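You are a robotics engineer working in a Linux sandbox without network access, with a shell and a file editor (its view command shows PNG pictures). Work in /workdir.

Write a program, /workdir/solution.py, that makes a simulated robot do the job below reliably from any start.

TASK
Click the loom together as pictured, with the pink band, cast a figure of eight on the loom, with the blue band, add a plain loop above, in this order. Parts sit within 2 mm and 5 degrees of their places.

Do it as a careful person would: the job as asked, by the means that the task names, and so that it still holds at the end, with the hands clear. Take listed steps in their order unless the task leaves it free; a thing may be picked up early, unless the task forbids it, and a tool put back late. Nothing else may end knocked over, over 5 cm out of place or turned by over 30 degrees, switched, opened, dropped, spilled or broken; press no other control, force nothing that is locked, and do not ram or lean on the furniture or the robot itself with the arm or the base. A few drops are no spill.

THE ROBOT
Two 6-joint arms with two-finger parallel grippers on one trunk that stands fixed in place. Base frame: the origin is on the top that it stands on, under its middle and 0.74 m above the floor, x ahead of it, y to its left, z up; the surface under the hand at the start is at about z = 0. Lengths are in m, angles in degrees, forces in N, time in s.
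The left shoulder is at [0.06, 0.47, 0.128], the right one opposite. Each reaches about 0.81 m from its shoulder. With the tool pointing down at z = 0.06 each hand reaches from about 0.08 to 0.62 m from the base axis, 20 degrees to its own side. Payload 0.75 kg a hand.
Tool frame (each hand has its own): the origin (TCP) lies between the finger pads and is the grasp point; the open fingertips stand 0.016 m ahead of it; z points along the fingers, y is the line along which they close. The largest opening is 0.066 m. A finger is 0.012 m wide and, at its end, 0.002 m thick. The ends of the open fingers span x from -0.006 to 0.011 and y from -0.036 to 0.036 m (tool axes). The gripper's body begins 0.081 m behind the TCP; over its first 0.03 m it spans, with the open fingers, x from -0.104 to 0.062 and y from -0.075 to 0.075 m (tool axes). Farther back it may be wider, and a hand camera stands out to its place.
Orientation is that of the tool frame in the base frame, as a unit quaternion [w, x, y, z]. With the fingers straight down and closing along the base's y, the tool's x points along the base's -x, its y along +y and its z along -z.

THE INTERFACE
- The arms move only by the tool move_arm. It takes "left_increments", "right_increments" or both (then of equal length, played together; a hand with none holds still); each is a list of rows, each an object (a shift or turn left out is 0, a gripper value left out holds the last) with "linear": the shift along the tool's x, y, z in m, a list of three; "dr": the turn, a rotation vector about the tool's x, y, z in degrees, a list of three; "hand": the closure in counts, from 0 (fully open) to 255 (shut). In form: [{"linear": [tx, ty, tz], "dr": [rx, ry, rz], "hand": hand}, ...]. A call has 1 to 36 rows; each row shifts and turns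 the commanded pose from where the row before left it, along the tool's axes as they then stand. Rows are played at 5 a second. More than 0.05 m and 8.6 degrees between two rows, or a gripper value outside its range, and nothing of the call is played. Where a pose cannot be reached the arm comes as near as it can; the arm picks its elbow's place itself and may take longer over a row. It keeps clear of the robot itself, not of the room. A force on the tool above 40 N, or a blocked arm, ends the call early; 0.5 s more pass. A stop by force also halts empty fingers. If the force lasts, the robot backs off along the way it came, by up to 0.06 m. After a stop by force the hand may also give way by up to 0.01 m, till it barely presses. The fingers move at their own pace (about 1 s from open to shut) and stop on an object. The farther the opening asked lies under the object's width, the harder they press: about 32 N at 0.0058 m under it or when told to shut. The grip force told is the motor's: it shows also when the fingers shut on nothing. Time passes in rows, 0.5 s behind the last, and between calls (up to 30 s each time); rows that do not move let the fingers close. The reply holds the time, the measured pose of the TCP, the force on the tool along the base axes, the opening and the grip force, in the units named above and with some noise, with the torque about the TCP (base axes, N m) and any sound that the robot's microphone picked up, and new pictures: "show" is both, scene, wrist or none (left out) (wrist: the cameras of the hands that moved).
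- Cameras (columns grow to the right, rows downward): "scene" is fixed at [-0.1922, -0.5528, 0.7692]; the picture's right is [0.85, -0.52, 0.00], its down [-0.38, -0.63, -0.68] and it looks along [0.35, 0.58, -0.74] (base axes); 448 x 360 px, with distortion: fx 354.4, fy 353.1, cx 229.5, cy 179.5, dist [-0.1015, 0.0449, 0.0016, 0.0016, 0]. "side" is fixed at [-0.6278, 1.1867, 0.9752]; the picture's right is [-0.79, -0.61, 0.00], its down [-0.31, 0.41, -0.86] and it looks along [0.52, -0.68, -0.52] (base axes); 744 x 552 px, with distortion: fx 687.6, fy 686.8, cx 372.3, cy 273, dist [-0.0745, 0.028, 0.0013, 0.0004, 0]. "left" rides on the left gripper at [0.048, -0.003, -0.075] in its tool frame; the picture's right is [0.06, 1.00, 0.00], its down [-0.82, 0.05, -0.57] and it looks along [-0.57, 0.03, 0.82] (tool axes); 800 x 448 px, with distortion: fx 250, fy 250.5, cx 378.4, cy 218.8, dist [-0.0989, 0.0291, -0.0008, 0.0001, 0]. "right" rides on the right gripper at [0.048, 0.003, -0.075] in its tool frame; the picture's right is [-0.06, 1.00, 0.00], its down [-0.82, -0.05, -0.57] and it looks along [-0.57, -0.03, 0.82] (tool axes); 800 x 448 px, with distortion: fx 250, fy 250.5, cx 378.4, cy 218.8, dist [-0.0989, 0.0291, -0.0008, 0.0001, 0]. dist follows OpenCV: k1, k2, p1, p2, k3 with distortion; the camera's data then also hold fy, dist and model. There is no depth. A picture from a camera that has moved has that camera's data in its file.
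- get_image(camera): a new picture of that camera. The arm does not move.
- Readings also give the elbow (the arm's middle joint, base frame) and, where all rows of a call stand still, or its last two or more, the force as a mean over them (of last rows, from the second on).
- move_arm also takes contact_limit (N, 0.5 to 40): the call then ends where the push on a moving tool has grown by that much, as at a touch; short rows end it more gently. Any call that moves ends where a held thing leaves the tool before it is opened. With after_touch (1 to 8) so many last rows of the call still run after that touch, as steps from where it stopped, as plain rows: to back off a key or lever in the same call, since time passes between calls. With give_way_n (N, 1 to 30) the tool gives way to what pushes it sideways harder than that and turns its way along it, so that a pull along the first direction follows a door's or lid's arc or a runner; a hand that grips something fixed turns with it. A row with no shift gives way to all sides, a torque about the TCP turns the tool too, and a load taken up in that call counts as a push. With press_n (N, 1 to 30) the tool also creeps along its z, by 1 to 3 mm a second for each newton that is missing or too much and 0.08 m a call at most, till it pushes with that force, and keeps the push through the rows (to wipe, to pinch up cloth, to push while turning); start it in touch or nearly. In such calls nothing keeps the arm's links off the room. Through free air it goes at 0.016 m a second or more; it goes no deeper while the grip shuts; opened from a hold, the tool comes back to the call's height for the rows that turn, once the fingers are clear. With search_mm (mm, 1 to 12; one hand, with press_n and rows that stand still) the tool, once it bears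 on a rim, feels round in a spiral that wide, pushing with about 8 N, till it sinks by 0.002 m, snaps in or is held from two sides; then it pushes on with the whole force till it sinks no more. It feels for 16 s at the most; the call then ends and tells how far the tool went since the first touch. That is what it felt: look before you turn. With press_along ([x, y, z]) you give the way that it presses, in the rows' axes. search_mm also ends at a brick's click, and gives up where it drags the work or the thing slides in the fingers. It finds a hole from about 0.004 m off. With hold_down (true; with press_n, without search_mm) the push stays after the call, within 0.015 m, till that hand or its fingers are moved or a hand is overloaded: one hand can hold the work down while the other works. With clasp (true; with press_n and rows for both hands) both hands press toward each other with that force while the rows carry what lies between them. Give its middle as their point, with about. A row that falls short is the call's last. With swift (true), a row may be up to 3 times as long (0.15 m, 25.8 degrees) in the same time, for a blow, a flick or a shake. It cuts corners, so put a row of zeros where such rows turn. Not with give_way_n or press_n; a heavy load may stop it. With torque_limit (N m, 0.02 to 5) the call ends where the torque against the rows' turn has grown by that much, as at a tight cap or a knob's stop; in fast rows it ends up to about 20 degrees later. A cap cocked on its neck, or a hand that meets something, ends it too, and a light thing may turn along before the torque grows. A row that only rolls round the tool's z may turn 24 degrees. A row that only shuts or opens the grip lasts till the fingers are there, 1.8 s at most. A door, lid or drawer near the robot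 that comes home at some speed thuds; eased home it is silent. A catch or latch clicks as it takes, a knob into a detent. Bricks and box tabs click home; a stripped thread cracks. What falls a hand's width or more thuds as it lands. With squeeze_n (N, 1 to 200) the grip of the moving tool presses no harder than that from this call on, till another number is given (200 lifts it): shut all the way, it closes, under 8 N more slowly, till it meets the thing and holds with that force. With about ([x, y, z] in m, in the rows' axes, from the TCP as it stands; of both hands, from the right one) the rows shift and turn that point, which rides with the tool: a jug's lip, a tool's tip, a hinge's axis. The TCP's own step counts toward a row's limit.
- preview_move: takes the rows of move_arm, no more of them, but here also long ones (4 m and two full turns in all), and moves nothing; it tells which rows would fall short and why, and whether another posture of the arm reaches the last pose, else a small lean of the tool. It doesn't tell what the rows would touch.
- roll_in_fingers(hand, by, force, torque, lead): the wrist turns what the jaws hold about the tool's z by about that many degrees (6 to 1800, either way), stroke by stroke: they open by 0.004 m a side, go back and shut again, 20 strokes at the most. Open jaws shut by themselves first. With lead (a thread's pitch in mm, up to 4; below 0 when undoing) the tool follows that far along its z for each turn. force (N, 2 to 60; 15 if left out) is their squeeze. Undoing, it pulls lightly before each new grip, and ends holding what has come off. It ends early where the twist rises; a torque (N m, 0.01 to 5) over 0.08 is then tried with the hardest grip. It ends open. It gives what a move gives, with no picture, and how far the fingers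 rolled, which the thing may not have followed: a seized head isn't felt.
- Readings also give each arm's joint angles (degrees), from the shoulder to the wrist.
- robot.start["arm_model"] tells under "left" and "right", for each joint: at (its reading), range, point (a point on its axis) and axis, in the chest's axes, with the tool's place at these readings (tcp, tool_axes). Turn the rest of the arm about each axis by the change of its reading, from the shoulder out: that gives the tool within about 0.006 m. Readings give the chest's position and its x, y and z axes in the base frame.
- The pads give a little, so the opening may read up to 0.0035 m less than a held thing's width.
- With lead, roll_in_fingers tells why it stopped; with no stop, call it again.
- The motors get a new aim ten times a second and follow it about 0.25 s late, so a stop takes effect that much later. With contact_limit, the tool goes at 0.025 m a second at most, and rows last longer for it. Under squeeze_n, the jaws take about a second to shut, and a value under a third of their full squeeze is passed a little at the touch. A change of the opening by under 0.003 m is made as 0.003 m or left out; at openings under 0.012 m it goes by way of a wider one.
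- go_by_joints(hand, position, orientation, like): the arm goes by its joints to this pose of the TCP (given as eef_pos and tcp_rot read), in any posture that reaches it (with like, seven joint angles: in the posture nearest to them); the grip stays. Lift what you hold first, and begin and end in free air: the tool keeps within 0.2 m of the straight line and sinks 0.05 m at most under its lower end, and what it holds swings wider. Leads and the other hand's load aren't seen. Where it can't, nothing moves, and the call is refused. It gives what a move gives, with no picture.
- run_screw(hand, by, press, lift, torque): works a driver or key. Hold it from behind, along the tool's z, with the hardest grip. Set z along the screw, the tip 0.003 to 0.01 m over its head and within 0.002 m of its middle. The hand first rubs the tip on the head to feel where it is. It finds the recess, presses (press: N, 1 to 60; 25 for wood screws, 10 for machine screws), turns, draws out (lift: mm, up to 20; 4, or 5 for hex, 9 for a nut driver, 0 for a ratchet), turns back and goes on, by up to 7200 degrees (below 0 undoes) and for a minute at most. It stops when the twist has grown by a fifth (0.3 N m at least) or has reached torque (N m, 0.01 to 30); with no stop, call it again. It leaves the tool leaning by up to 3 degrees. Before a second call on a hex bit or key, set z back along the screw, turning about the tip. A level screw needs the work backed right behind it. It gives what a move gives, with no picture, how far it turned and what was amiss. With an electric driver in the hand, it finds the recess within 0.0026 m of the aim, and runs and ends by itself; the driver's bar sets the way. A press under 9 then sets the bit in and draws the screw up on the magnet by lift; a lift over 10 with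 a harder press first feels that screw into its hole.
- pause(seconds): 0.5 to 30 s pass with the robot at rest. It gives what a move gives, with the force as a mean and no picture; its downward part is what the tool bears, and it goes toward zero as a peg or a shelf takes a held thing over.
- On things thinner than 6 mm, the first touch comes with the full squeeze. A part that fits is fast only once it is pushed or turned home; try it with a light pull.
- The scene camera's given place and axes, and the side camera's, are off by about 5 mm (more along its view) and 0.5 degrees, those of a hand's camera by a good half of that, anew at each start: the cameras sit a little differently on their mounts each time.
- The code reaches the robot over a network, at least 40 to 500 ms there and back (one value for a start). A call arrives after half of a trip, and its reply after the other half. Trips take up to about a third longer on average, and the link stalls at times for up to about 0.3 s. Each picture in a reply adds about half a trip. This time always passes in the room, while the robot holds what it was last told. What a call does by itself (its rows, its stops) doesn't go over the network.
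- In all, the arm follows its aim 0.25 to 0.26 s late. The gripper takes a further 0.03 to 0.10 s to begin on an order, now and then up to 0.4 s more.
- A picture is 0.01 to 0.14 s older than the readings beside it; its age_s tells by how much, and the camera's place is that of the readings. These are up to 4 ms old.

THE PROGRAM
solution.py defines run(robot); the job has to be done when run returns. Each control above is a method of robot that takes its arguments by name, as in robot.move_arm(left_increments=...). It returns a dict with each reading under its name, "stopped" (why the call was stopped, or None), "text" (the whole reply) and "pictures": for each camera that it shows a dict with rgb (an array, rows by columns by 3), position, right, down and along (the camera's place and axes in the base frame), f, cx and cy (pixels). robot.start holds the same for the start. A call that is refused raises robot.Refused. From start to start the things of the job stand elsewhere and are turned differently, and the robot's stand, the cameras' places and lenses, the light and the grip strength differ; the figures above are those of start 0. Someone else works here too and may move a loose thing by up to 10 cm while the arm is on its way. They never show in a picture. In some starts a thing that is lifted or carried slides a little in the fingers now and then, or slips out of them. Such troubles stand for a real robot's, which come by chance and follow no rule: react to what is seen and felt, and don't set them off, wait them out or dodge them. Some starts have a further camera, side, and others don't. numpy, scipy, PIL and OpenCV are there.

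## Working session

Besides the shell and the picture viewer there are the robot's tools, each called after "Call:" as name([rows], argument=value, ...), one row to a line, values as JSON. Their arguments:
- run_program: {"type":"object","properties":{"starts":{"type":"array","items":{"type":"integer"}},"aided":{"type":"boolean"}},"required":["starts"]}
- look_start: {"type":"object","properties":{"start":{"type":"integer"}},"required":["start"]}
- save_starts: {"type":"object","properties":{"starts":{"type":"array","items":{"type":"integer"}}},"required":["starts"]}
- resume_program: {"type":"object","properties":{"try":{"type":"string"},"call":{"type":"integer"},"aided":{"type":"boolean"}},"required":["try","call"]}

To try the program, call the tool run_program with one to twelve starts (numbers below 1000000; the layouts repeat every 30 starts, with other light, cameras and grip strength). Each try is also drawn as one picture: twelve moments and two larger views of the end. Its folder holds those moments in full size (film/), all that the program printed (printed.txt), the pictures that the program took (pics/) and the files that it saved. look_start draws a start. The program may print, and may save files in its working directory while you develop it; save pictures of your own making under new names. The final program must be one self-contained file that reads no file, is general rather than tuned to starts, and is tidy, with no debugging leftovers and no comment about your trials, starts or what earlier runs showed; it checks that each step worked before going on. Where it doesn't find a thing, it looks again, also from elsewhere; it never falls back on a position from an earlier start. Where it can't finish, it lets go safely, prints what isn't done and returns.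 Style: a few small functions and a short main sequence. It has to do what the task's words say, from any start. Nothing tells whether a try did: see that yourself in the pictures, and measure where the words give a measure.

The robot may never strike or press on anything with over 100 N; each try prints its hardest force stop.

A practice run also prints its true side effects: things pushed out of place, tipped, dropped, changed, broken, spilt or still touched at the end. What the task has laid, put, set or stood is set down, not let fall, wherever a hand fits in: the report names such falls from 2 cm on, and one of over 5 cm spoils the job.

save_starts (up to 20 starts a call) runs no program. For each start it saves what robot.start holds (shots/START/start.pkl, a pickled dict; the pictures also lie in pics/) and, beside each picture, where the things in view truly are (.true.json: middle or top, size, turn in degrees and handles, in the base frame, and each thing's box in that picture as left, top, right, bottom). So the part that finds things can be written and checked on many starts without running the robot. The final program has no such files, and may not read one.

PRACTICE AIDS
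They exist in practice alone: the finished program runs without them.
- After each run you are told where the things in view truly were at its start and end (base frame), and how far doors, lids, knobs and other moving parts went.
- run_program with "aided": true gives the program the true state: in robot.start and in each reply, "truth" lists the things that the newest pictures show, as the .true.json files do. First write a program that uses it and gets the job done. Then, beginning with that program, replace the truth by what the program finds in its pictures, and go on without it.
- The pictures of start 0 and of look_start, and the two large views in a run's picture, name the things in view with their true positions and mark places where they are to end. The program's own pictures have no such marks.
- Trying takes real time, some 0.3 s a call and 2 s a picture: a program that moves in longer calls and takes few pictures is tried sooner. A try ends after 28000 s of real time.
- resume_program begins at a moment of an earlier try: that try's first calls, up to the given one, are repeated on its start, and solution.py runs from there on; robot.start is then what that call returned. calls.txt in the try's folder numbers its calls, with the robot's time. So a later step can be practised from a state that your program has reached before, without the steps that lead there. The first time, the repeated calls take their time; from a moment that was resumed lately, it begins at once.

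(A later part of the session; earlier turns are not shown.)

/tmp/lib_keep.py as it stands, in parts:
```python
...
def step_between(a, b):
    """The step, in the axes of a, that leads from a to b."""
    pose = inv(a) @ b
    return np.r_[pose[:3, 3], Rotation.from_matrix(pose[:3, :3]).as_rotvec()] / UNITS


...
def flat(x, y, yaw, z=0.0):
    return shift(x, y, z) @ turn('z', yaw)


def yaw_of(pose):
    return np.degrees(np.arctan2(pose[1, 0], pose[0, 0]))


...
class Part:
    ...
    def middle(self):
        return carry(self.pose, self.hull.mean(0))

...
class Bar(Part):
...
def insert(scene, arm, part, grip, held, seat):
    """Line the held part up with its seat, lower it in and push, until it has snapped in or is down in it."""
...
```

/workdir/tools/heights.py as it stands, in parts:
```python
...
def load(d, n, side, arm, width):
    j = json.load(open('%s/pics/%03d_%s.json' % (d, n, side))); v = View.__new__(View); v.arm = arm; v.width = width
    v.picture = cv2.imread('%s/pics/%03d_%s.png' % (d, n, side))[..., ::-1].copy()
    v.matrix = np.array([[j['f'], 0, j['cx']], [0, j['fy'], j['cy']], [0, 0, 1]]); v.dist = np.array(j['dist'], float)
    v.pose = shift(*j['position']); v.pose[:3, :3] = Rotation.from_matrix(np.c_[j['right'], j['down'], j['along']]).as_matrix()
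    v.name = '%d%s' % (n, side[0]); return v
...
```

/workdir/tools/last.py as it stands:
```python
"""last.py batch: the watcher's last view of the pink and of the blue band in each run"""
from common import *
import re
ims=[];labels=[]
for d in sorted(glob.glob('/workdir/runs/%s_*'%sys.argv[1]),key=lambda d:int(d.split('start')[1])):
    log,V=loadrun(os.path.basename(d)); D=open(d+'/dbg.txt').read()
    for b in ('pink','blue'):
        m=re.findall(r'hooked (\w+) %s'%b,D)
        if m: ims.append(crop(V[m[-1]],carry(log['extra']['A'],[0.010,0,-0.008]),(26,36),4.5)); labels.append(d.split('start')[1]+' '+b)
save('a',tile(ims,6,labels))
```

Call:
run_program(starts=[150,151,152,153,154,155,156,157,158,159])

```text
start 150: the program ran to its end; ended at 1305 s after 1007 calls; force stops 0; side effects: none; picture: runs/085_start150/film.png
truly, at the start (base frame, m): cross piece middle [0.259, -0.112, 0.005], turned -147.0 degrees; cross piece middle [0.063, -0.325, 0.005], turned 63.0 degrees; cross piece middle [0.353, -0.039, 0.005], turned -43.0 degrees; cross piece middle [0.254, -0.192, 0.005], turned 102.0 degrees; peg bar middle [0.09, 0.2, 0.004], turned 172.0 degrees; peg bar middle [0.325, 0.124, 0.004], turned -117.0 degrees; peg bar middle [0.197, 0.273, 0.004], turned -77.0 degrees; peg bar middle [0.254, 0.211, 0.004], turned 84.0 degrees; loom board middle [0.185, -0.03, 0.009], turned -90.0 degrees; cast-on chart middle [0.449, -0.25, 0.089], turned -90.0 degrees; leaflet middle [0.505, 0.191, 0.133], turned -93.0 degrees
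truly, at the end (base frame, m): cross piece middle [0.185, 0.06, 0.019], turned -90.0 degrees; cross piece middle [0.185, -0.12, 0.019], turned 90.0 degrees; cross piece middle [0.185, -0.06, 0.019], turned -90.0 degrees; cross piece middle [0.185, 0.0, 0.019], turned 89.0 degrees; peg bar middle [0.202, 0.03, 0.026], turned -90.0 degrees; peg bar middle [0.168, 0.03, 0.026], turned -90.0 degrees; peg bar middle [0.202, -0.09, 0.026], turned -90.0 degrees; peg bar middle [0.168, -0.09, 0.026], turned -90.0 degrees; pink band middle [0.202, -0.131, 0.025]; loom board middle [0.185, -0.03, 0.009], turned -90.0 degrees; blue band middle [0.202, -0.13, 0.03]; cast-on chart middle [0.449, -0.25, 0.089], turned -90.0 degrees; notebook middle [0.485, -0.59, 0.007], turned -82.0 degrees; leaflet middle [0.505, 0.191, 0.133], turned -93.0 degrees
cpu 108 calls 1007 t 1305

start 151: the program ran to its end; ended at 1130 s after 868 calls; force stops 0; side effects: none; picture: runs/085_start151/film.png
truly, at the start (base frame, m): cross piece middle [0.207, -0.308, 0.005], turned 66.0 degrees; cross piece middle [0.272, -0.407, 0.005], turned -111.0 degrees; cross piece middle [0.301, -0.509, 0.005], turned -59.0 degrees; cross piece middle [0.023, -0.247, 0.005], turned 26.0 degrees; peg bar middle [0.132, 0.087, 0.004], turned -156.0 degrees; peg bar middle [0.317, 0.18, 0.004], turned 170.0 degrees; peg bar middle [0.108, -0.13, 0.004], turned -57.0 degrees; peg bar middle [0.331, 0.072, 0.004], turned 157.0 degrees; loom board middle [0.235, -0.13, 0.009], turned -90.0 degrees; cast-on chart middle [0.499, -0.35, 0.089], turned -90.0 degrees; notebook middle [0.535, -0.69, 0.007], turned -82.0 degrees
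truly, at the end (base frame, m): cross piece middle [0.235, -0.04, 0.019], turned 90.0 degrees; cross piece middle [0.235, -0.22, 0.019], turned -90.0 degrees; cross piece middle [0.235, -0.16, 0.019], turned -90.0 degrees; cross piece middle [0.235, -0.1, 0.019], turned 90.0 degrees; peg bar middle [0.218, -0.19, 0.026], turned -90.0 degrees; peg bar middle [0.252, -0.07, 0.026], turned -90.0 degrees; peg bar middle [0.252, -0.19, 0.026], turned -90.0 degrees; peg bar middle [0.218, -0.07, 0.026], turned -90.0 degrees; pink band middle [0.252, -0.231, 0.026]; loom board middle [0.235, -0.13, 0.009], turned -90.0 degrees; blue band middle [0.252, -0.23, 0.03]; cast-on chart middle [0.499, -0.35, 0.089], turned -90.0 degrees; notebook middle [0.535, -0.69, 0.007], turned -82.0 degrees
cpu 63 calls 868 t 1130

start 152: the program ran to its end; ended at 1274 s after 1000 calls; force stops 0; side effects: none; picture: runs/085_start152/film.png
truly, at the start (base frame, m): cross piece middle [0.1, -0.345, 0.005], turned 169.0 degrees; cross piece middle [0.136, 0.032, 0.005], turned -2.0 degrees; cross piece middle [0.282, -0.235, 0.005], turned -80.0 degrees; cross piece middle [0.079, -0.181, 0.005], turned 95.0 degrees; peg bar middle [0.287, 0.38, 0.004], turned -67.0 degrees; peg bar middle [0.218, 0.236, 0.004], turned -6.0 degrees; peg bar middle [0.157, 0.352, 0.004], turned -2.0 degrees; peg bar middle [0.377, 0.269, 0.004], turned -149.0 degrees; pink band middle [0.345, 0.046, 0.015]; loom board middle [0.235, 0.02, 0.009], turned -90.0 degrees; blue band middle [0.345, -0.006, 0.015]; leaflet middle [0.555, 0.193, 0.133], turned -92.0 degrees; cast-on chart middle [0.499, -0.2, 0.089], turned -90.0 degrees
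truly, at the end (base frame, m): cross piece middle [0.235, -0.07, 0.019], turned 90.0 degrees; cross piece middle [0.235, 0.11, 0.019], turned 90.0 degrees; cross piece middle [0.235, -0.01, 0.019], turned -90.0 degrees; cross piece middle [0.235, 0.05, 0.019], turned 90.0 degrees; peg bar middle [0.252, -0.04, 0.026], turned -90.0 degrees; peg bar middle [0.218, -0.04, 0.026], turned -90.0 degrees; peg bar middle [0.252, 0.08, 0.026], turned -90.0 degrees; peg bar middle [0.218, 0.08, 0.026], turned -90.0 degrees; pink band middle [0.252, -0.081, 0.025]; loom board middle [0.235, 0.02, 0.009], turned -90.0 degrees; blue band middle [0.252, -0.08, 0.03]; notebook middle [0.535, -0.54, 0.007], turned -82.0 degrees; cast-on chart middle [0.499, -0.2, 0.089], turned -90.0 degrees; leaflet middle [0.555, 0.193, 0.133], turned -92.0 degrees
cpu 57 calls 1000 t 1274

start 153: the program ran to its end; ended at 1208 s after 904 calls; force stops 1, the hardest at 40 N; side effects: none; picture: runs/085_start153/film.png
truly, at the start (base frame, m): cross piece middle [0.365, -0.222, 0.005], turned -135.0 degrees; cross piece middle [0.441, -0.213, 0.005], turned -27.0 degrees; cross piece middle [0.063, -0.197, 0.005], turned -14.0 degrees; cross piece middle [0.403, -0.315, 0.005], turned 155.0 degrees; peg bar middle [0.353, 0.03, 0.004], turned 128.0 degrees; peg bar middle [0.17, 0.121, 0.004], turned -58.0 degrees; peg bar middle [0.35, 0.182, 0.004], turned 92.0 degrees; peg bar middle [0.124, -0.074, 0.004], turned 177.0 degrees; loom board middle [0.285, -0.13, 0.009], turned -90.0 degrees; leaflet middle [0.61, 0.037, 0.133], turned -89.0 degrees; cast-on chart middle [0.549, -0.35, 0.089], turned -90.0 degrees
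truly, at the end (base frame, m): cross piece middle [0.285, -0.1, 0.019], turned -90.0 degrees; cross piece middle [0.285, -0.22, 0.019], turned -90.0 degrees; cross piece middle [0.285, -0.04, 0.019], turned 90.0 degrees; cross piece middle [0.285, -0.16, 0.019], turned 90.0 degrees; peg bar middle [0.302, -0.19, 0.026], turned -90.0 degrees; peg bar middle [0.268, -0.07, 0.026], turned -90.0 degrees; peg bar middle [0.268, -0.19, 0.026], turned -90.0 degrees; peg bar middle [0.302, -0.07, 0.026], turned -90.0 degrees; pink band middle [0.302, -0.231, 0.026]; loom board middle [0.285, -0.13, 0.009], turned -90.0 degrees; blue band middle [0.302, -0.23, 0.03]; cast-on chart middle [0.549, -0.35, 0.089], turned -90.0 degrees
TROUBLE 216 the right arm was stopped (stopped in row 1 (right hand): the force on the tool passed its limit at 40 N (the readings are from after the stop); the commanded pose is now the measured one) w=0.0197
cpu 90 calls 904 t 1208

start 154: the program ran to its end; ended at 1662 s after 1028 calls; force stops 0; side effects: none; picture: runs/085_start154/film.png
truly, at the start (base frame, m): cross piece middle [0.109, -0.275, 0.005], turned -168.0 degrees; cross piece middle [0.325, -0.079, 0.005], turned -87.0 degrees; cross piece middle [0.387, 0.051, 0.005], turned -165.0 degrees; cross piece middle [0.358, -0.15, 0.005], turned 139.0 degrees; peg bar middle [0.235, 0.34, 0.004], turned -115.0 degrees; peg bar middle [0.381, 0.211, 0.004], turned 111.0 degrees; peg bar middle [0.111, 0.2, 0.004], turned -3.0 degrees; peg bar middle [0.236, 0.221, 0.004], turned -24.0 degrees; loom board middle [0.235, 0.02, 0.009], turned -90.0 degrees; cast-on chart middle [0.499, -0.2, 0.089], turned -90.0 degrees; leaflet middle [0.542, 0.216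, 0.133], turned -89.0 degrees
truly, at the end (base frame, m): cross piece middle [0.235, -0.07, 0.019], turned -90.0 degrees; cross piece middle [0.235, 0.05, 0.019], turned -90.0 degrees; cross piece middle [0.235, 0.11, 0.019], turned -90.0 degrees; cross piece middle [0.235, -0.01, 0.019], turned 90.0 degrees; peg bar middle [0.218, 0.08, 0.026], turned -90.0 degrees; peg bar middle [0.218, -0.04, 0.026], turned -90.0 degrees; peg bar middle [0.252, -0.04, 0.026], turned -90.0 degrees; peg bar middle [0.252, 0.08, 0.026], turned -90.0 degrees; pink band middle [0.252, -0.081, 0.026]; loom board middle [0.235, 0.02, 0.009], turned -90.0 degrees; blue band middle [0.252, -0.08, 0.03]; notebook middle [0.535, -0.54, 0.007], turned -82.0 degrees; cast-on chart middle [0.499, -0.2, 0.089], turned -90.0 degrees; leaflet middle [0.542, 0.216, 0.133], turned -89.0 degrees
TROUBLE 751 a peg bar was not where it had been w=0.0659
cpu 72 calls 1028 t 1662

start 155: the program ran to its end; ended at 1152 s after 866 calls; force stops 0; side effects: none; picture: runs/085_start155/film.png
truly, at the start (base frame, m): cross piece middle [0.336, -0.203, 0.005], turned -152.0 degrees; cross piece middle [0.384, -0.126, 0.005], turned 164.0 degrees; cross piece middle [0.388, 0.142, 0.005], turned -76.0 degrees; cross piece middle [0.431, -0.176, 0.005], turned -40.0 degrees; peg bar middle [0.087, 0.129, 0.004], turned -132.0 degrees; peg bar middle [0.232, 0.246, 0.004], turned 150.0 degrees; peg bar middle [0.256, 0.353, 0.004], turned 11.0 degrees; peg bar middle [0.386, 0.21, 0.004], turned -13.0 degrees; loom board middle [0.285, 0.02, 0.009], turned -90.0 degrees; leaflet middle [0.598, 0.262, 0.133], turned -93.0 degrees; cast-on chart middle [0.549, -0.2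, 0.089], turned -90.0 degrees
truly, at the end (base frame, m): cross piece middle [0.285, 0.05, 0.019], turned -90.0 degrees; cross piece middle [0.285, -0.01, 0.019], turned 90.0 degrees; cross piece middle [0.285, 0.11, 0.019], turned -90.0 degrees; cross piece middle [0.285, -0.07, 0.019], turned -90.0 degrees; peg bar middle [0.268, -0.04, 0.026], turned -90.0 degrees; peg bar middle [0.302, 0.08, 0.026], turned -90.0 degrees; peg bar middle [0.268, 0.08, 0.026], turned -90.0 degrees; peg bar middle [0.302, -0.04, 0.026], turned -90.0 degrees; pink band middle [0.302, -0.081, 0.026]; loom board middle [0.285, 0.02, 0.009], turned -90.0 degrees; blue band middle [0.302, -0.08, 0.031]; notebook middle [0.585, -0.54, 0.007], turned -82.0 degrees; leaflet middle [0.598, 0.262, 0.133], turned -93.0 degrees; cast-on chart middle [0.549, -0.2, 0.089], turned -90.0 degrees
cpu 61 calls 866 t 1152

start 156: the program ran to its end; ended at 1300 s after 1062 calls; force stops 0; side effects: none; picture: runs/085_start156/film.png
truly, at the start (base frame, m): cross piece middle [0.041, -0.154, 0.005], turned 99.0 degrees; cross piece middle [0.138, -0.232, 0.005], turned 178.0 degrees; cross piece middle [0.391, 0.083, 0.005], turned 86.0 degrees; cross piece middle [0.068, -0.335, 0.005], turned -116.0 degrees; peg bar middle [0.319, 0.151, 0.004], turned -34.0 degrees; peg bar middle [0.087, 0.129, 0.004], turned -27.0 degrees; peg bar middle [0.254, 0.329, 0.004], turned -46.0 degrees; peg bar middle [0.408, 0.165, 0.004], turned 91.0 degrees; loom board middle [0.235, 0.02, 0.009], turned -90.0 degrees; leaflet middle [0.532, 0.219, 0.133], turned -88.0 degrees; cast-on chart middle [0.499, -0.2, 0.089], turned -90.0 degrees
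truly, at the end (base frame, m): cross piece middle [0.235, 0.05, 0.019], turned 90.0 degrees; cross piece middle [0.235, -0.01, 0.019], turned 90.0 degrees; cross piece middle [0.235, 0.11, 0.019], turned -90.0 degrees; cross piece middle [0.235, -0.07, 0.019], turned -90.0 degrees; peg bar middle [0.252, -0.04, 0.026], turned -90.0 degrees; peg bar middle [0.218, 0.08, 0.026], turned -90.0 degrees; peg bar middle [0.252, 0.08, 0.026], turned -90.0 degrees; peg bar middle [0.218, -0.04, 0.026], turned -90.0 degrees; pink band middle [0.252, -0.081, 0.026]; loom board middle [0.235, 0.02, 0.009], turned -90.0 degrees; blue band middle [0.252, -0.08, 0.029]; notebook middle [0.535, -0.54, 0.007], turned -82.0 degrees; leaflet middle [0.532, 0.219, 0.133], turned -88.0 degrees; cast-on chart middle [0.499, -0.2, 0.089], turned -90.0 degrees
cpu 64 calls 1062 t 1300

start 157: the program ran to its end; ended at 1395 s after 989 calls; force stops 0; side effects: none; picture: runs/085_start157/film.png
truly, at the start (base frame, m): cross piece middle [0.171, -0.223, 0.005], turned -178.0 degrees; cross piece middle [0.117, -0.347, 0.005], turned -79.0 degrees; cross piece middle [0.322, -0.272, 0.005], turned -39.0 degrees; cross piece middle [0.364, 0.04, 0.005], turned 118.0 degrees; peg bar middle [0.151, 0.063, 0.004], turned 28.0 degrees; peg bar middle [0.185, 0.222, 0.004], turned 73.0 degrees; peg bar middle [0.33, 0.159, 0.004], turned 137.0 degrees; peg bar middle [0.167, -0.115, 0.004], turned 91.0 degrees; loom board middle [0.285, -0.08, 0.009], turned -90.0 degrees; leaflet middle [0.548, 0.187, 0.133], turned -79.0 degrees; cast-on chart middle [0.549, -0.3, 0.089], turned -90.0 degrees
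truly, at the end (base frame, m): cross piece middle [0.285, 0.01, 0.019], turned -90.0 degrees; cross piece middle [0.285, -0.17, 0.019], turned -91.0 degrees; cross piece middle [0.285, -0.05, 0.019], turned -91.0 degrees; cross piece middle [0.285, -0.11, 0.019], turned 90.0 degrees; peg bar middle [0.302, -0.02, 0.026], turned -90.0 degrees; peg bar middle [0.268, -0.02, 0.026], turned -90.0 degrees; peg bar middle [0.302, -0.14, 0.026], turned -90.0 degrees; peg bar middle [0.268, -0.14, 0.026], turned -90.0 degrees; pink band middle [0.302, -0.181, 0.026]; loom board middle [0.285, -0.08, 0.009], turned -90.0 degrees; blue band middle [0.302, -0.18, 0.03]; cast-on chart middle [0.549, -0.3, 0.089], turned -90.0 degrees; leaflet middle [0.548, 0.187, 0.133], turned -79.0 degrees; notebook middle [0.585, -0.64, 0.007], turned -82.0 degrees
cpu 77 calls 989 t 1395

start 158: the program ran to its end; ended at 1253 s after 935 calls; force stops 0; side effects: none; picture: runs/085_start158/film.png
truly, at the start (base frame, m): cross piece middle [0.295, -0.263, 0.005], turned 96.0 degrees; cross piece middle [0.096, -0.175, 0.005], turned -55.0 degrees; cross piece middle [0.301, -0.432, 0.005], turned -24.0 degrees; cross piece middle [0.358, -0.135, 0.005], turned 123.0 degrees; peg bar middle [0.104, 0.066, 0.004], turned -8.0 degrees; peg bar middle [0.218, 0.181, 0.004], turned 32.0 degrees; peg bar middle [0.075, 0.219, 0.004], turned 1.0 degrees; peg bar middle [0.243, 0.077, 0.004], turned -179.0 degrees; loom board middle [0.185, -0.13, 0.009], turned -90.0 degrees; blue band middle [0.295, -0.156, 0.015]; leaflet middle [0.504, 0.035, 0.133], turned -88.0 degrees; cast-on chart middle [0.449, -0.35, 0.089], turned -90.0 degrees
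truly, at the end (base frame, m): cross piece middle [0.185, -0.22, 0.019], turned 90.0 degrees; cross piece middle [0.185, -0.1, 0.019], turned -90.0 degrees; cross piece middle [0.185, -0.04, 0.019], turned -90.0 degrees; cross piece middle [0.185, -0.16, 0.019], turned -91.0 degrees; peg bar middle [0.168, -0.19, 0.026], turned -90.0 degrees; peg bar middle [0.168, -0.07, 0.026], turned -90.0 degrees; peg bar middle [0.202, -0.19, 0.026], turned -90.0 degrees; peg bar middle [0.202, -0.07, 0.026], turned -90.0 degrees; pink band middle [0.202, -0.231, 0.027]; loom board middle [0.185, -0.13, 0.009], turned -90.0 degrees; blue band middle [0.202, -0.23, 0.03]; cast-on chart middle [0.449, -0.35, 0.089], turned -90.0 degrees; notebook middle [0.485, -0.69, 0.007], turned -82.0 degrees
cpu 60 calls 935 t 1252

start 159: the program ran to its end; ended at 1628 s after 1212 calls; force stops 0; side effects: none; picture: runs/085_start159/film.png
truly, at the start (base frame, m): cross piece middle [0.13, -0.055, 0.005], turned 71.0 degrees; cross piece middle [0.272, -0.155, 0.005], turned -75.0 degrees; cross piece middle [0.214, -0.207, 0.005], turned -4.0 degrees; cross piece middle [0.182, -0.333, 0.005], turned 38.0 degrees; peg bar middle [0.146, 0.069, 0.004], turned -86.0 degrees; peg bar middle [0.361, 0.374, 0.004], turned -80.0 degrees; peg bar middle [0.362, 0.087, 0.004], turned 87.0 degrees; peg bar middle [0.155, 0.278, 0.004], turned -1.0 degrees; loom board middle [0.285, 0.07, 0.009], turned -90.0 degrees; leaflet middle [0.566, 0.294, 0.133], turned -85.0 degrees; cast-on chart middle [0.549, -0.15, 0.089], turned -90.0 degrees
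truly, at the end (base frame, m): cross piece middle [0.285, 0.16, 0.019], turned 90.0 degrees; cross piece middle [0.285, -0.02, 0.019], turned -89.0 degrees; cross piece middle [0.285, 0.04, 0.019], turned -90.0 degrees; cross piece middle [0.285, 0.1, 0.019], turned 90.0 degrees; peg bar middle [0.268, 0.13, 0.026], turned -90.0 degrees; peg bar middle [0.302, 0.01, 0.026], turned -90.0 degrees; peg bar middle [0.268, 0.01, 0.026], turned -90.0 degrees; peg bar middle [0.302, 0.13, 0.026], turned -90.0 degrees; pink band middle [0.302, -0.031, 0.026]; loom board middle [0.285, 0.07, 0.009], turned -90.0 degrees; blue band middle [0.302, -0.03, 0.029]; leaflet middle [0.566, 0.294, 0.133], turned -85.0 degrees; notebook middle [0.585, -0.49, 0.007], turned -82.0 degrees
TROUBLE 796 a peg bar is the wrong way round w=0.0077
TROUBLE 855 a peg bar is the wrong way round w=0.0077
cpu 89 calls 1212 t 1628
```

```bash
cd /workdir && cp dev/final_076.py solution.py && cp -r src src_bak13; grep -h -B1 -A1 "  back" runs/085*/dbg.txt | grep -v "^--" | paste - - - | cut -c1-170; grep -c pop runs/085*/dbg.txt | tr '\n' ' '; echo; grep -B14 -A14 "TROUBLE" runs/085_start153/dbg.txt | cut -c1-170; cat /tmp/t109.out; python tools/last.py 085 | tail -3
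```

```text
  opened [ 0.03 -3.01 -1.54] [ -2.19 -10.5   18.79]	  back [ 1.09  1.68 -0.85] [ 0.8  0.5 -1.5]	  risen [ 0.87  1.95 28.01]
  opened [-0.03 -3.1  -2.6 ] [-1.34 -7.27 15.38]	  back [ 0.34 -1.76 -1.48] [ 0.4 -0.6 -1.9]	  risen [-0.18 -2.39 27.36]
  opened [-0.04 -2.85 -2.18] [-0.58 -6.47 15.14]	  back [-0.41  0.14  3.32] [ 0.6 -0.6 -3.1]	  risen [-0.83 -0.61 32.27]
  opened [-0.18  4.43 -1.44] [-2.58  8.97 17.29]	  back [ 0.48 -1.21  4.22] [ 1.1 -0.2 -2.2]	  risen [ 0.85 -1.58 34.34]
  opened [-0.37 -3.22 -3.06] [-2.04 -7.09  9.09]	  back [0.22 0.02 1.03] [ 0.3 -0.1 -2.4]	  risen [-0.05  0.2  30.6 ]
  opened [ 0.06 -4.33 -1.11] [-3.05 -9.63 15.19]	  back [-0.18 -0.09  1.23] [-0.3 -1.4 -2. ]	  risen [-0.06  0.16 28.24]
  opened [-0.48 -4.04 -2.73] [-1.86 -7.29 14.19]	  back [-0.14 -0.74 -1.05] [ 0.3 -0.7 -2. ]	  risen [-0.44 -1.7  28.91]
  opened [-0.75 -2.86 -2.49] [-1.68 -5.19 14.68]	  back [-1.52 -1.59  1.15] [ 0.1 -1.  -3.2]	  risen [-2.03 -2.19 30.03]
  opened [-0.22 -3.28 -2.95] [-1.62 -7.   10.01]	  back [-0.73 -0.11  0.9 ] [-0.4 -0.5 -1.3]	  risen [-0.84 -0.08 30.5 ]
  opened [-0.13 -4.31 -0.54] [ -4.07 -12.74  15.39]	  back [-0.91 -0.82  1.5 ] [ 0.2 -0.1 -1.6]	  risen [-0.63  0.72 29.99]
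  opened [-0.04 -3.82 -2.44] [-1.84 -6.94 13.98]	  back [-1.82  0.27  1.65] [ 0.4  0.3 -2.1]	  risen [-1.6   1.01 31.13]
  opened [ 0.28 -4.61 -0.35] [-1.64 -5.63 19.72]	  back [-2.24 -0.25  1.  ] [-0.9 -1.8 -2.3]	  risen [-1.78  0.81 29.11]
  opened [ 0.2  -3.44 -1.77] [-3.87 -8.58 15.98]	  back [-0.89  0.88  1.45] [-0.1  1.  -2.9]	  risen [-1.02  0.67 31.29]
  opened [-0.06 -3.8  -1.57] [-3.12 -8.68 17.3 ]	  back [-0.02 -1.17  1.42] [ 0.1 -0.3 -1.5]	  risen [-0.49 -2.06 30.97]
  opened [-3.56 -1.34 -4.41] [-3.26 -3.05  9.58]	  back [-1.39 -0.76 -0.58] [ 1.4  2.5 -1.1]	  risen [-1.12 -1.5  28.21]
  opened [-0.07 -4.09 -1.71] [-2.77 -9.42 17.01]	  back [ 0.82 -1.01  0.2 ] [-0.2 -1.7 -2.5]	  risen [ 0.19 -2.51 27.53]
  opened [-0.05 -4.01 -0.8 ] [-1.56 -6.03 11.32]	  back [ 0.43 -1.83 -0.45] [ 0.1  0.7 -2.4]	  risen [ 0.79 -2.36 26.4 ]
  opened [-0.45 -2.73 -2.29] [-0.33 -5.06 14.23]	  back [-0.37 -1.02  0.86] [-0.2  0.1 -1.9]	  risen [-1.22 -1.68 31.21]
  opened [-0.2  -3.12 -1.99] [-1.64 -8.66 18.12]	  back [0.99 1.74 5.71] [ 0.4  0.1 -2.7]	  risen [ 0.48  0.69 34.7 ]
  opened [ 0.13 -2.62 -1.88] [-1.45 -5.6  15.38]	  back [-1.19 -0.85  3.92] [ 0.1  0.6 -3.4]	  risen [-1.75 -0.64 33.18]
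  opened [-2.86 -0.63 -2.08] [-1.95 -2.17  7.77]	  back [-1.73 -1.23  2.93] [-0.1  2.6 -1.7]	  risen [-1.96 -1.8  29.64]
  opened [-1.21 -2.11 -3.17] [-0.07  0.26  3.03]	  back [-0.08 -1.49  3.94] [-0.1  0.3 -2. ]	  risen [-0.24 -1.55 32.35]
  opened [-0.3  -4.07 -1.96] [-1.17 -4.86 18.24]	  back [-0.19  0.47  1.1 ] [-0.3 -0.7 -1.6]	  risen [ 0.06  0.17 30.67]
  opened [-1.06 -1.83 -7.39] [0.35 0.97 7.69]	  back [-0.28 -2.62 -1.48] [-0.8  0.4 -2.9]	  risen [-0.15 -2.87 25.98]
runs/085_start150/dbg.txt:0 runs/085_start151/dbg.txt:0 runs/085_start152/dbg.txt:0 runs/085_start153/dbg.txt:1 runs/085_start154/dbg.txt:0 runs/085_start155/dbg.txt:0 runs/085_start156/dbg.txt:0 runs/085_start157/dbg.txt:0 runs/085_start158/dbg.txt:0 runs/085_start159/dbg.txt:0 
  in hand r20 125 [-0.    0.12 -1.82 -0.26  0.13  0.21] 0.0128
  landed 5 [ 0.02  0.24  0.53 -0.3  -0.18  0.29] [-1.6 -1.9  1.7]
  push 7 [-0.26  0.46  0.25] [-0.27 -1.05  6.97] False
  push 10 [-0.25  0.46  0.16] [ 1.8   3.55 12.96] False
  push 13 [-0.25  0.55  0.17] [-0.48 -1.23 10.24] False
  push 16 [-0.15  0.46  0.26] [ 1.43  2.56 16.25] False
  push 19 [-0.17  0.46  0.24] [ 0.44  0.9  17.54] False
  push 22 [-0.17  0.55  0.24] [ 0.37  0.12 19.58] False
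  push 25 [0.03 0.67 0.14] [ 0.61  1.09 23.71] False
  push 28 [0.21 0.66 0.15] [-1.31 -1.41 24.42] False
   [call 213 t=377.2] None ['heard: snap']
  push 31 [ 0.23  0.49 -1.05] [ 1.83  2.18 27.35] True
  eased [ 0.13  0.58 -1.15] [-0.37 -1.3  15.91]
   [call 216 t=380.8] stopped in row 1 (right hand): the force on the tool passed its limit at 40 N (the readings are from after the stop); the commanded pose is now the 
TROUBLE 216 the right arm was stopped (stopped in row 1 (right hand): the force on the tool passed its limit at 40 N (the readings are from after the stop); the commanded
chest axes: [[1.0, 0.0001, 0.0], [-0.0001, 1.0, 0.0], [0.0, 0.0, 1.0]]
stops so far: 1, the hardest at 40 N
stopped in row 1 (right hand): the force on the tool passed its limit at 40 N (the readings are from after the stop); the commanded pose is now the measured one
  ck trouble 216
  put [-0.91  1.65  1.4  -0.78 -0.39 -0.13] [ 0.2 -2.1  0.2]
  opened [ 0.48  0.33 -0.09] [0.89 2.07 0.47]
  risen [ 0.77  1.29 28.1 ]
 search [array([ 0.21, -0.04])]
  recognise ['r22'] [[0.79], [0.61], [0.83], [0.62], [0.89], [0.89], [0.9], [0.64], [0.87], [0.65]]
  recognise ['r23', 'r24'] [[0.76, 0.78], [0.61, 0.84], [0.83, 0.61], [0.62, 0.59], [0.9, 0.9], [0.9, 0.9], [0.9, 0.9], [0.9, 0.9], [0.9, 0.9], [0.9, 0.9], [0.73, 0.9], [
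  hint [295.14 -52.32] 171 (array([290.57, -40.44,  17.61]), 178, array([-0.04,  0.06,  1.  ]))
  ck put down 248
cross piece 1 right [290.73 -40.7 ] -> [290.07 -40.83] 0.0 tilt 4.0 J3 78.0 250
  located r25 227 [-0.41 -0.41  0.89 -3.25  1.11  1.57]
141
```

View /workdir/v/a.png

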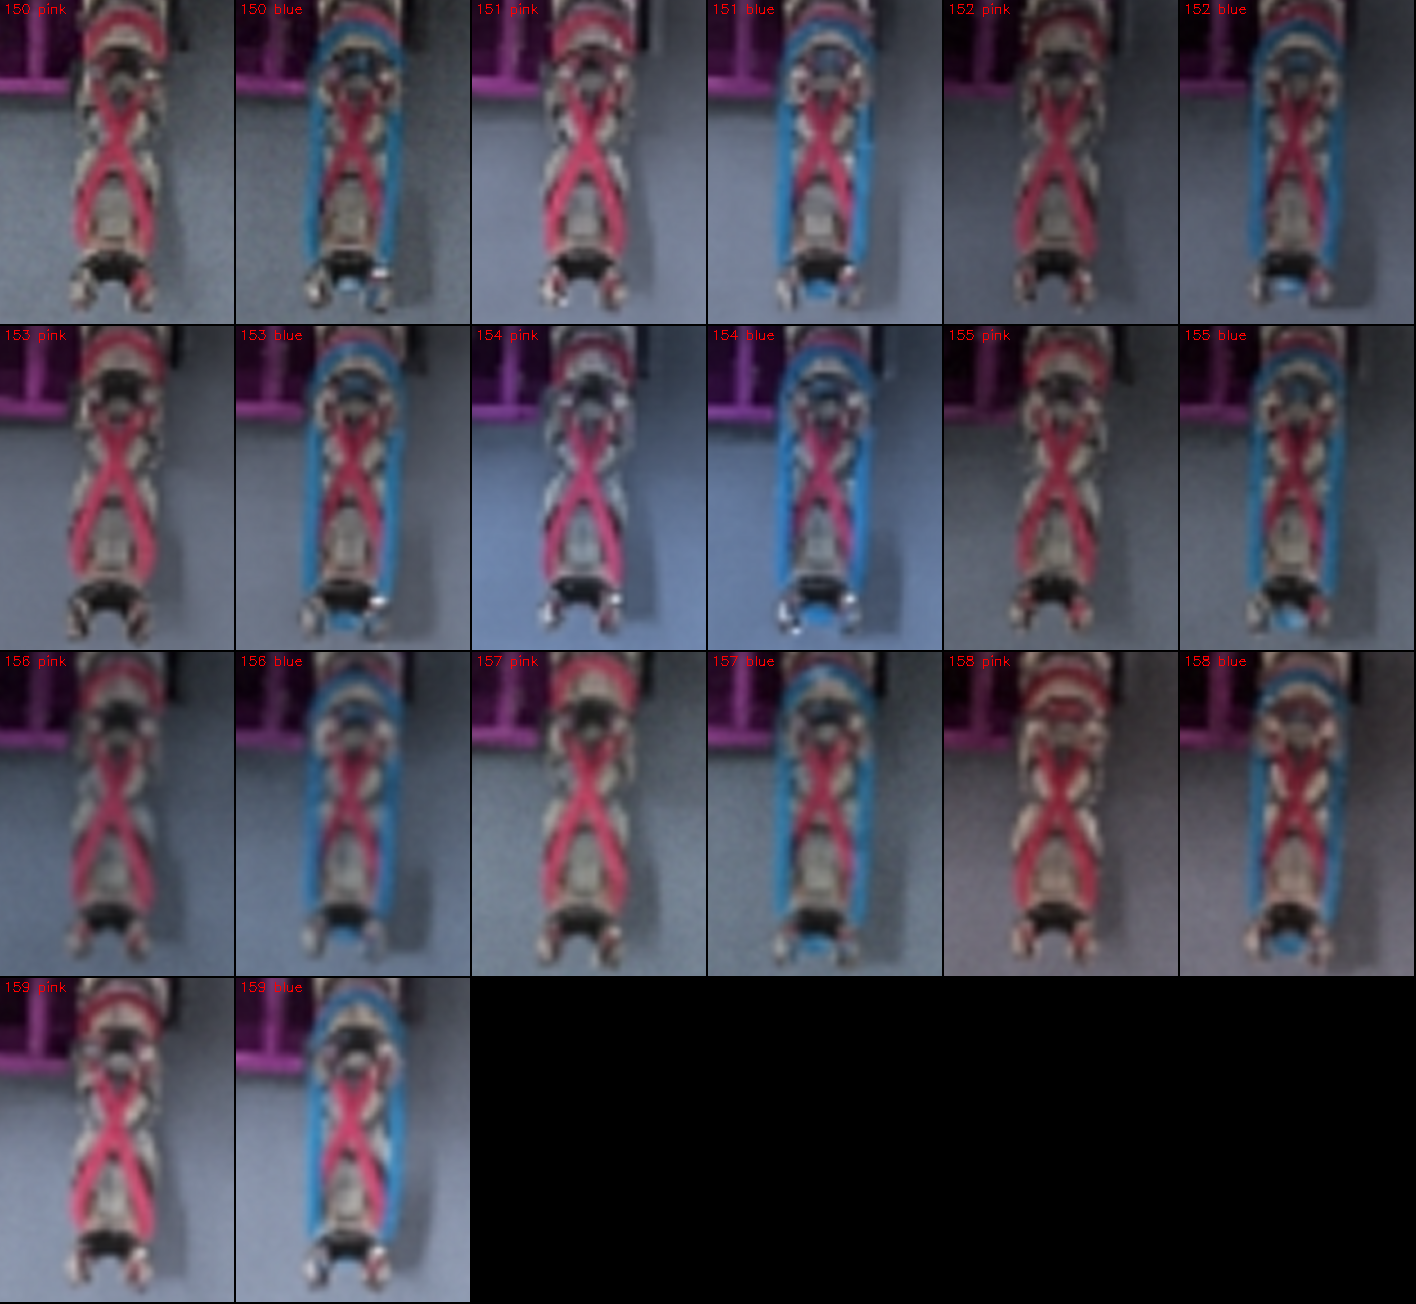

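```bash
cd /workdir && grep -A32 "  ck put down 248" runs/085_start153/dbg.txt | cut -c1-130 | grep -v "push [0-9]* .*False" ; cat > /tmp/ease.py <<'EOF'
import glob,pickle,numpy as np
np.set_printoptions(precision=1,suppress=True,linewidth=200)
class U(pickle.Unpickler):
    def find_class(s,m,n):
        try: return super().find_class(m,n)
        except Exception: return type(n,(),{})
R=[]
for f in sorted(glob.glob('runs/063*/log.pkl')+glob.glob('runs/085*/log.pkl')):
    C=U(open(f,'rb')).load()['calls']
    for i,(k,kw,o) in enumerate(C):
        if 'heard: snap' in o.get('text',''):
            side='left' if 'left_increments' in kw else 'right'
            js=[j for j in range(i+1,min(i+6,len(C)-1)) if 'hand' in C[j][1].get(side+'_increments',[{}])[0]]
            if js and js[0]==i+3:
                g=lambda n:np.array(C[n][2].get(side+'_mean force',C[n][2][side+'_wrist_force']))[2]
                p=lambda n:np.array(C[n][2][side+'_eef_pos'])*1e3
                R.append([C[i][2][side+'_width']*1e3,C[i][2][side+'_joint angles'][3],g(i),g(i+1),g(i+2),g(i+3),p(i+2)[2]-p(i)[2],p(i+3)[2]-p(i+2)[2],np.linalg.norm((p(i+3)-p(i+2))[:2])])
R=np.array(R); print(len(R))
for name,S in (('cross',R[R[:,0]>10]),('bar',R[R[:,0]<10])):
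    print(name,len(S))
    for lo,hi in ((-9,4),(4,6),(6,8),(8,10),(10,13),(13,30)):
        T=S[(S[:,4]>=lo)&(S[:,4]<hi)]
        if len(T): print(lo,hi,len(T),T.mean(0),'max shove',T[:,8].max().round(1),'max lift',T[:,6].max().round(1),'max F after',T[:,5].max())
want=np.r_[R[:,2]/2-1.5,R[:,3]/2-1.5]; got=np.r_[R[:,2]-R[:,3],R[:,3]-R[:,4]]
print('gain first',np.percentile((got/want)[:len(R)],[0,5,25,50,75,95,100])); print('second',np.percentile((got/want)[len(R):][want[len(R):]>1.5],[0,5,25,50,75,95,100])); print('min force',R[:,3:5].min(0))
EOF
python /tmp/ease.py
```

```text
  ck put down 248
cross piece 1 right [290.73 -40.7 ] -> [290.07 -40.83] 0.0 tilt 4.0 J3 78.0 250
  located r25 227 [-0.41 -0.41  0.89 -3.25  1.11  1.57]
  down 4 [-0.23 -1.12 -0.87] [-0.54 -0.13 -0.41] [-1.5 -2.4  0. ]
  gripped 0.0128 [-0.09  0.19  0.96 -0.3  -0.03 -0.43] [1.71 3.44 0.37]
   [call 264 t=451.2] None ['heard: pop']
  tweak 157 [-0.04 -0.4   0.31]
  in hand r26 107 [ 0.16  0.11 -0.76 -0.52 -0.66  0.44] 0.0128
  landed 7 [-0.19  0.18  1.12 -0.1  -0.03  0.49] [-0.4 -1.8  5.6]
   [call 283 t=478.2] None ['heard: snap']
  push 25 [ 0.1   0.02 -0.27] [ 1.52  3.05 23.05] True
  eased [ 0.1   0.12 -0.29] [-1.31 -2.5  11.67]
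  opened [-0.36 -0.38  0.19] [-0.46 -1.35 -0.15]
  risen [-0.19 -0.31 32.08]
  tweak 218 [ 0.04  0.19 -0.09]
  seated True r27 220 [-0.01  0.31 -0.09 -0.24  0.94  0.2 ]
  ck before cross piece 2 289
cross piece 1 right [ 370.08 -221.08] -> [ 290.08 -100.83] 0.0 tilt 0.0 J3 107.0 291
  located r28 212 [ 1.24 -1.02 -0.   -0.    0.   -0.41]
  down 3 [-0.11 -0.71 -0.41] [ 0.17  0.05 -0.  ] [ 4.2  3.4 -1. ]
  gripped 0.0128 [-0.59 -0.46  0.68 -0.05  0.05  0.04] [ 0.84  0.77 -0.07]
  tweak 185 [0.12 0.25 0.08]
  in hand r29 113 [ 0.19  0.23 -0.44 -0.02  1.17  0.18] 0.0128
  landed 10 [-0.13  0.32  0.93 -0.1   0.11 -0.  ] [-1.5 -3.3  5.6]
145
cross 73
-9 4 1 [12.9 71.6 16.1  6.9  2.1  1.4  0.  -0.5  0.4] max shove 0.4 max lift 0.0 max F after 1.41
4 6 6 [12.8 89.2 15.6 10.3  5.8  4.9  0.1 -1.2  1.5] max shove 3.3 max lift 0.2 max F after 12.47
6 8 7 [12.8 82.  17.1 11.3  7.2  3.2 -0.1 -3.1  1. ] max shove 3.2 max lift 0.1 max F after 10.01
8 10 12 [12.8 88.2 19.  12.5  9.2  3.9 -0.  -1.1  1.2] max shove 3.8 max lift 0.2 max F after 15.98
10 13 34 [12.8 92.8 21.8 15.2 11.5  9.2  0.  -1.9  2.3] max shove 4.5 max lift 0.2 max F after 18.79
13 30 13 [12.8 90.6 24.6 18.4 15.7 12.2  0.  -1.4  2.6] max shove 4.7 max lift 0.1 max F after 20.34
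bar 72
-9 4 9 [ 7.9 91.3  9.5  8.6  3.   1.  -0.  -1.1  0.5] max shove 1.3 max lift 0.1 max F after 1.78
4 6 15 [ 7.9 89.8 11.5  8.1  5.   1.2  0.  -1.8  1. ] max shove 3.0 max lift 0.1 max F after 7.77
6 8 31 [ 7.9 94.9 12.3  9.6  7.1  1.4  0.  -1.8  0.8] max shove 3.9 max lift 0.2 max F after 7.87
8 10 10 [ 7.8 92.8 12.8  9.8  8.7  2.4  0.  -1.8  1. ] max shove 2.4 max lift 0.1 max F after 7.5
10 13 7 [ 7.9 83.3 14.6  9.7 10.7  1.8  0.  -1.1  0.9] max shove 3.8 max lift 0.1 max F after 9.58
gain first [-1.7 -0.3  0.4  0.7  0.9  1.3  1.9]
second [-0.8 -0.3  0.4  0.8  1.   1.8  2.5]
min force [3.6 1.7]
```

```bash
cd /workdir && grep -E "^peg bar|  gap|TROUBLE|hint|seated|in hand" runs/085_start159/dbg.txt | sed -n '/^peg bar/,$p' | cut -c1-130 | head -60; echo; grep -h "  gap" runs/085*/dbg.txt runs/063*/dbg.txt | awk '{print $2, $3}' | sort -n | head -16 | tr '\n' ';'; echo; grep -B3 -A12 TROUBLE runs/085_start154/dbg.txt | cut -c1-150
```

```text
peg bar 2 left [152.41 286.9 ] -> [192. 244.] 180.0 tilt 42.0 J3 121.0 482
  in hand l31 0.235 [ 0.83 -0.51 -0.76  1.9   0.09  0.61] 0.0242
peg bar 1 left [192.41 244.71] -> [297.9  127.44] -90.0 tilt 0.0 J3 137.0 514
  in hand l33 0.264 [-0.47 -0.19 -1.19  0.17  0.71  0.01] 0.0077
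  gap 0.21 -47
  in hand l34 0.292 [ 0.38  0.06 -0.73  0.48 -0.78  0.1 ] 0.0077
  gap 0.32 -47
  in hand l35 0.326 [ 0.22  0.12 -0.34  0.21 -0.82 -0.1 ] 0.0077
  gap 0.32 -45
  seated True l36 0.255 [-1.18  0.03 -0.5   0.06 -0.21  0.08]
peg bar 2 left [370.77 372.61] -> [352. 212.] 120.0 tilt 47.0 J3 154.0 598
  in hand l38 0.631 [ 0.53 -1.11 -2.83  2.52  0.06  0.71] 0.0242
peg bar 1 left [351.55 213.8 ] -> [297.13   7.44] -90.0 tilt 0.0 J3 110.0 633
  in hand l40 0.289 [ 0.37 -0.25 -0.54  0.12 -0.09 -0.37] 0.0077
  gap 0.37 -47
  in hand l41 0.295 [ 0.23  0.09 -0.39  0.69 -0.63  0.11] 0.0077
  gap 0.26 -46
  in hand l42 0.311 [-0.06  0.22 -0.35  0.13 -0.21 -0.19] 0.0077
  gap 0.24 -46
  seated True l43 0.29 [-0.68 -0.09 -1.49 -0.33  0.24 -0.19]
peg bar 3 left [151.3   68.49] -> [219.5  84. ] -90.0 tilt 0.0 J3 104.0 706
  in hand l45 0.342 [ 0.72 -0.41 -0.43  2.19 -0.59  1.6 ] 0.0242
peg bar 2 left [219.37  84.52] -> [208.  84.] 90.0 tilt 47.0 J3 112.0 751
  in hand l47 0.57 [ 0.27 -1.61 -1.8   0.68 -1.25  0.55] 0.024
peg bar 1 left [207.77  83.06] -> [264.5  127.65] -90.0 tilt 0.0 J3 103.0 779
  in hand l49 0.252 [-0.99 -0.35 -0.78  0.23 -1.36 -0.26] 0.0077
  gap -0.14 -44
TROUBLE 796 a peg bar is the wrong way round 0.0077 [263.84 124.82  43.06] 
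  hint [186.  92.] -124 (array([194.04,  98.3 ,  11.49]), -120, array([0., 0., 1.]))
peg bar 1 left [194.04  98.3 ] -> [264.5  127.65] -90.0 tilt 0.0 J3 107.0 839
  in hand l55 0.233 [-0.13  0.79 -0.55  0.14  1.34  0.26] 0.0077
  gap -0.45 -49
TROUBLE 855 a peg bar is the wrong way round 0.0077 [262.97 125.22  41.23] 
  hint [198. 104.] 56 (array([192.32,  97.03,  11.5 ]), 60, array([-0., -0.,  1.]))
peg bar 1 left [192.32  97.03] -> [264.5  127.65] -90.0 tilt 0.0 J3 108.0 899
  in hand l61 0.317 [-0.23  0.44 -1.51 -0.38 -1.04  0.85] 0.0077
  gap 0.29 48
  seated True l62 0.264 [ 0.89  0.28 -0.84 -0.18 -0.01 -0.44]
peg bar 3 left [346.84  84.41] -> [219.5  20. ] -90.0 tilt 0.0 J3 81.0 950
  in hand l64 0.355 [ 0.27 -0.91 -0.6   2.23  0.72 -0.54] 0.0242
peg bar 2 left [217.9   21.86] -> [208.  20.] -90.0 tilt 47.0 J3 96.0 989
  in hand l66 0.619 [ 0.35 -1.42 -1.95  2.23 -0.34  0.16] 0.024
peg bar 1 left [208.05  20.35] -> [263.73   7.66] -90.0 tilt 0.0 J3 85.0 1020
  in hand l68 0.295 [ 0.46 -0.2  -0.64  0.15  0.05 -0.35] 0.0077
  gap 0.19 -47
  in hand l69 0.312 [ 0.46  0.   -0.76  0.26 -0.53 -0.03] 0.0077
  gap 0.31 -46
  seated True l70 0.291 [-0.9   0.28 -1.28 -0.18  0.09  0.23]
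  ck band in hand 1096
  ck band in hand 1162

-0.55 -43;-0.53 -44;-0.52 -48;-0.52 -48;-0.45 -47;-0.45 -49;-0.41 -48;-0.39 -46;-0.25 47;-0.25 50;-0.17 50;-0.16 49;-0.14 -44;-0.13 43;-0.1 46;-0.07 49;
peg bar 3 left [371.55 204.27] -> [148.5 -12. ] 90.0 tilt 0.0 J3 102.0 738
  located l38 0.027 None
  across [('l39', 0.055), ('l40', 0.021)] []
TROUBLE 751 a peg bar was not where it had been 0.0659 [291.9  180.85  75.92] 
  ck trouble 751
 search [array([0.37, 0.2 ])]
  recognise ['l43', 'l44'] [[0.34, 0.26], [0.17, 0.07], [0.1, 0.08], [0.06, 0.12], [0.11, 0.13]] []
  hint [394. 126.] 108 (array([396.39, 126.36,   4.02]), 109, array([ 0.  ,  1.  , -0.03]))
  ck put down 772
peg bar 3 left [385.54 122.58] -> [373.75 125.96] -30.0 tilt 0.0 J3 84.0 783
  located l45 0.285 [ 0.4   0.    0.46  0.01  0.86 -0.  ]
  down 5 [-0.18  0.67 -0.21] [ 0.5  -0.37 -0.01] [-0.5  0.6  0.2]
  gripped 0.0242 [ 0.12 -0.9   0.47  0.5  -0.27  0.05] [ 1.73 -1.82  1.6 ]
  in hand l46 0.316 [ 0.56 -0.83 -0.2   0.42  0.54  0.72] 0.0242
  put [ 0.37  1.31 -0.05 -0.88 -0.23 -0.24] [-1.   0.6  4.3]
  opened [-0.12 -0.48  0.29] [-0.92  1.1  -0.47]
```

```bash
cd /workdir && for f in runs/063*/dbg.txt runs/085*/dbg.txt; do echo -n "${f:14:3}: "; grep -E "  gap|  seated True .* 0\.[0-9]{2,3} \[|TROUBLE" $f | awk '/gap/{printf "%s(%s) ",$2,($3>0?"+":"-")} /seated/{printf "| "} /TROUBLE/{printf "T "}'; echo; done; cat > /tmp/rule.py <<'EOF'
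import pickle,numpy as np,sys
sys.path.insert(0,'/workdir/tools')
from common import *
R=pickle.load(open('/tmp/rec.pkl','rb'))
out=[]
for r in R:
    if len(r['names'])<2: continue
    S=np.array([[s for s,_ in row] for row in r['level']])
    D=np.array([step_between(flat(*Bar(row[0][1]).middle[:2],yaw_of(row[0][1])),flat(*Bar(row[1][1]).middle[:2],yaw_of(row[1][1])))[[0,1,5]] for row in r['level']])
    out.append((r['run'],r['first'],r['hint'],S.mean(1),S.max(1),abs(D[:,1]),'None' in r['line'],bool(r['raised'])))
F=[o for o in out if o[1] and not o[6] and o[3].max()>0.12]
print(len(out),len(F))
print('true lying: across disagreement pct',np.percentile([o[5][0] for o in F],[50,75,90,97,100]))
print('standing hypothesis on lying',np.percentile([o[5][3+o[3][3:].argmax()] for o in F],[0,5,10,25,50]))
for o in sorted(F,key=lambda o:o[3][0]-o[3][1:].max())[:8]: print(o[0],o[2],o[3],o[5].round(1))
G=[o for o in out if not o[1] and not o[6] and not o[7] and o[3].argmax()>=3]
print('standing',len(G),np.percentile([o[5][o[3].argmax()] for o in G],[50,90,100]),'scores',np.percentile([o[3].max() for o in G],[0,5,25,50]),'margin',np.percentile([o[3].max()-o[3][:3].max() for o in G],[0,5,25,50]))
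print('none',[(o[3].max().round(2),o[4].max().round(2)) for o in out if o[6] and o[4].max()>0.1])
EOF
python /tmp/rule.py
```

```text
102: -0.45(-) T 0.1(-) | -0.25(+) T 0.62(+) | 0.31(+) | 0.58(+) | 
103: -0.52(-) T 0.13(-) | 0.46(+) 0.5(+) | -0.41(-) T 0.52(+) | T 0.24(-) | 
104: -0.25(+) T -0.55(-) T T 0.14(-) | 0.67(+) | 0.34(-) | 0.52(+) | 
105: -0.53(-) T 0.17(-) | 0.35(+) 0.46(+) | T 0.23(-) | -0.17(+) T 0.49(-) 0.46(-) | 
106: -0.39(-) T -0.01(-) | 0.09(+) | T -0.05(-) T -0.02(+) | 0.43(+) | 
107: -0.13(+) T 0.24(+) | 0.0(+) | 0.26(-) 0.24(-) 0.29(-) | 0.41(+) | 
108: T -0.07(+) T 0.31(+) 0.33(+) | -0.16(+) T 0.47(+) | 0.0(-) | 0.37(+) | 
109: T 0.25(-) | 0.17(-) | -0.52(-) T 0.13(-) | T -0.1(+) T 0.5(+) | 
150: 0.29(-) | 0.36(+) | 0.38(-) | 0.41(+) 0.47(+) | 
151: 0.37(+) | 0.4(+) 0.51(+) | 0.42(+) | 0.4(+) | 
152: 0.16(-) | 0.48(+) | 0.14(-) 0.22(-) | 0.52(+) 0.49(+) 0.46(+) | 
153: T 0.35(+) | 0.51(+) 0.45(+) | 0.37(+) 0.55(+) 0.58(+) | 
154: 0.23(-) | nan(+) | 0.2(-) | T 0.31(-) | 
155: 0.25(-) | 0.41(+) | 0.24(-) | 0.47(+) | 
156: 0.26(-) | 0.44(+) | 0.18(-) | 0.23(-) | 
157: 0.24(+) | 0.37(+) | 0.22(+) | 0.45(+) | 
158: 0.31(+) | 0.54(+) | 0.3(+) 0.29(+) | 0.43(+) 0.4(+) | 
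159: 0.21(-) 0.32(-) 0.32(-) | 0.37(-) 0.26(-) 0.24(-) | -0.14(-) T -0.45(-) T 0.29(+) | 0.19(-) 0.31(-) | 
140 87
true lying: across disagreement pct [ 2.42  3.31  4.56  6.67 13.27]
standing hypothesis on lying [ 0.27  2.63  3.18  9.41 16.32]
063_start104 [236. -36. -88.] [0.23 0.22 0.18 0.27 0.27] [13.3  9.3  0.8  7.6  7.5]
084_start143 [ 30. 102. -20.] [0.19 0.12 0.13 0.12 0.2 ] [ 3.4  3.7  3.1  1.5 18. ]
084_start143 [330. 146.  92.] [0.21 0.2  0.12 0.13 0.15] [ 7.3 20.1  6.9 17.1 13.5]
055_start29 [364. 158. 112.] [0.19 0.17 0.12 0.11 0.14] [ 7.2 20.2  6.5  7.  18.2]
055_start25 [338. 148.  84.] [0.16 0.08 0.06 0.13 0.1 ] [ 3.9  0.9  1.4 12.7 11.2]
055_start23 [ 30. 100. -20.] [0.2  0.16 0.11 0.09 0.15] [ 2.5 18.9  3.2  1.8 17. ]
063_start102 [ 444.  -58. -100.] [0.25 0.11 0.08 0.17 0.21] [ 2.7 13.  16.4 16.9 24.5]
055_start23 [328. 146.  92.] [0.24 0.19 0.13 0.13 0.16] [ 5.2 20.8  6.8  0.6 14.2]
standing 22 [3.51 4.5  4.93] scores [0.34 0.39 0.43 0.45] margin [0.2  0.22 0.26 0.29]
none [(np.float64(0.1), np.float64(0.12)), (np.float64(0.1), np.float64(0.14)), (np.float64(0.11), np.float64(0.15)), (np.float64(0.15), np.float64(0.21)), (np.float64(0.1), np.float64(0.13)), (np.float64(0.07), np.float64(0.1)), (np.float64(0.13), np.float64(0.15)), (np.float64(0.1), np.float64(0.13))]
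```

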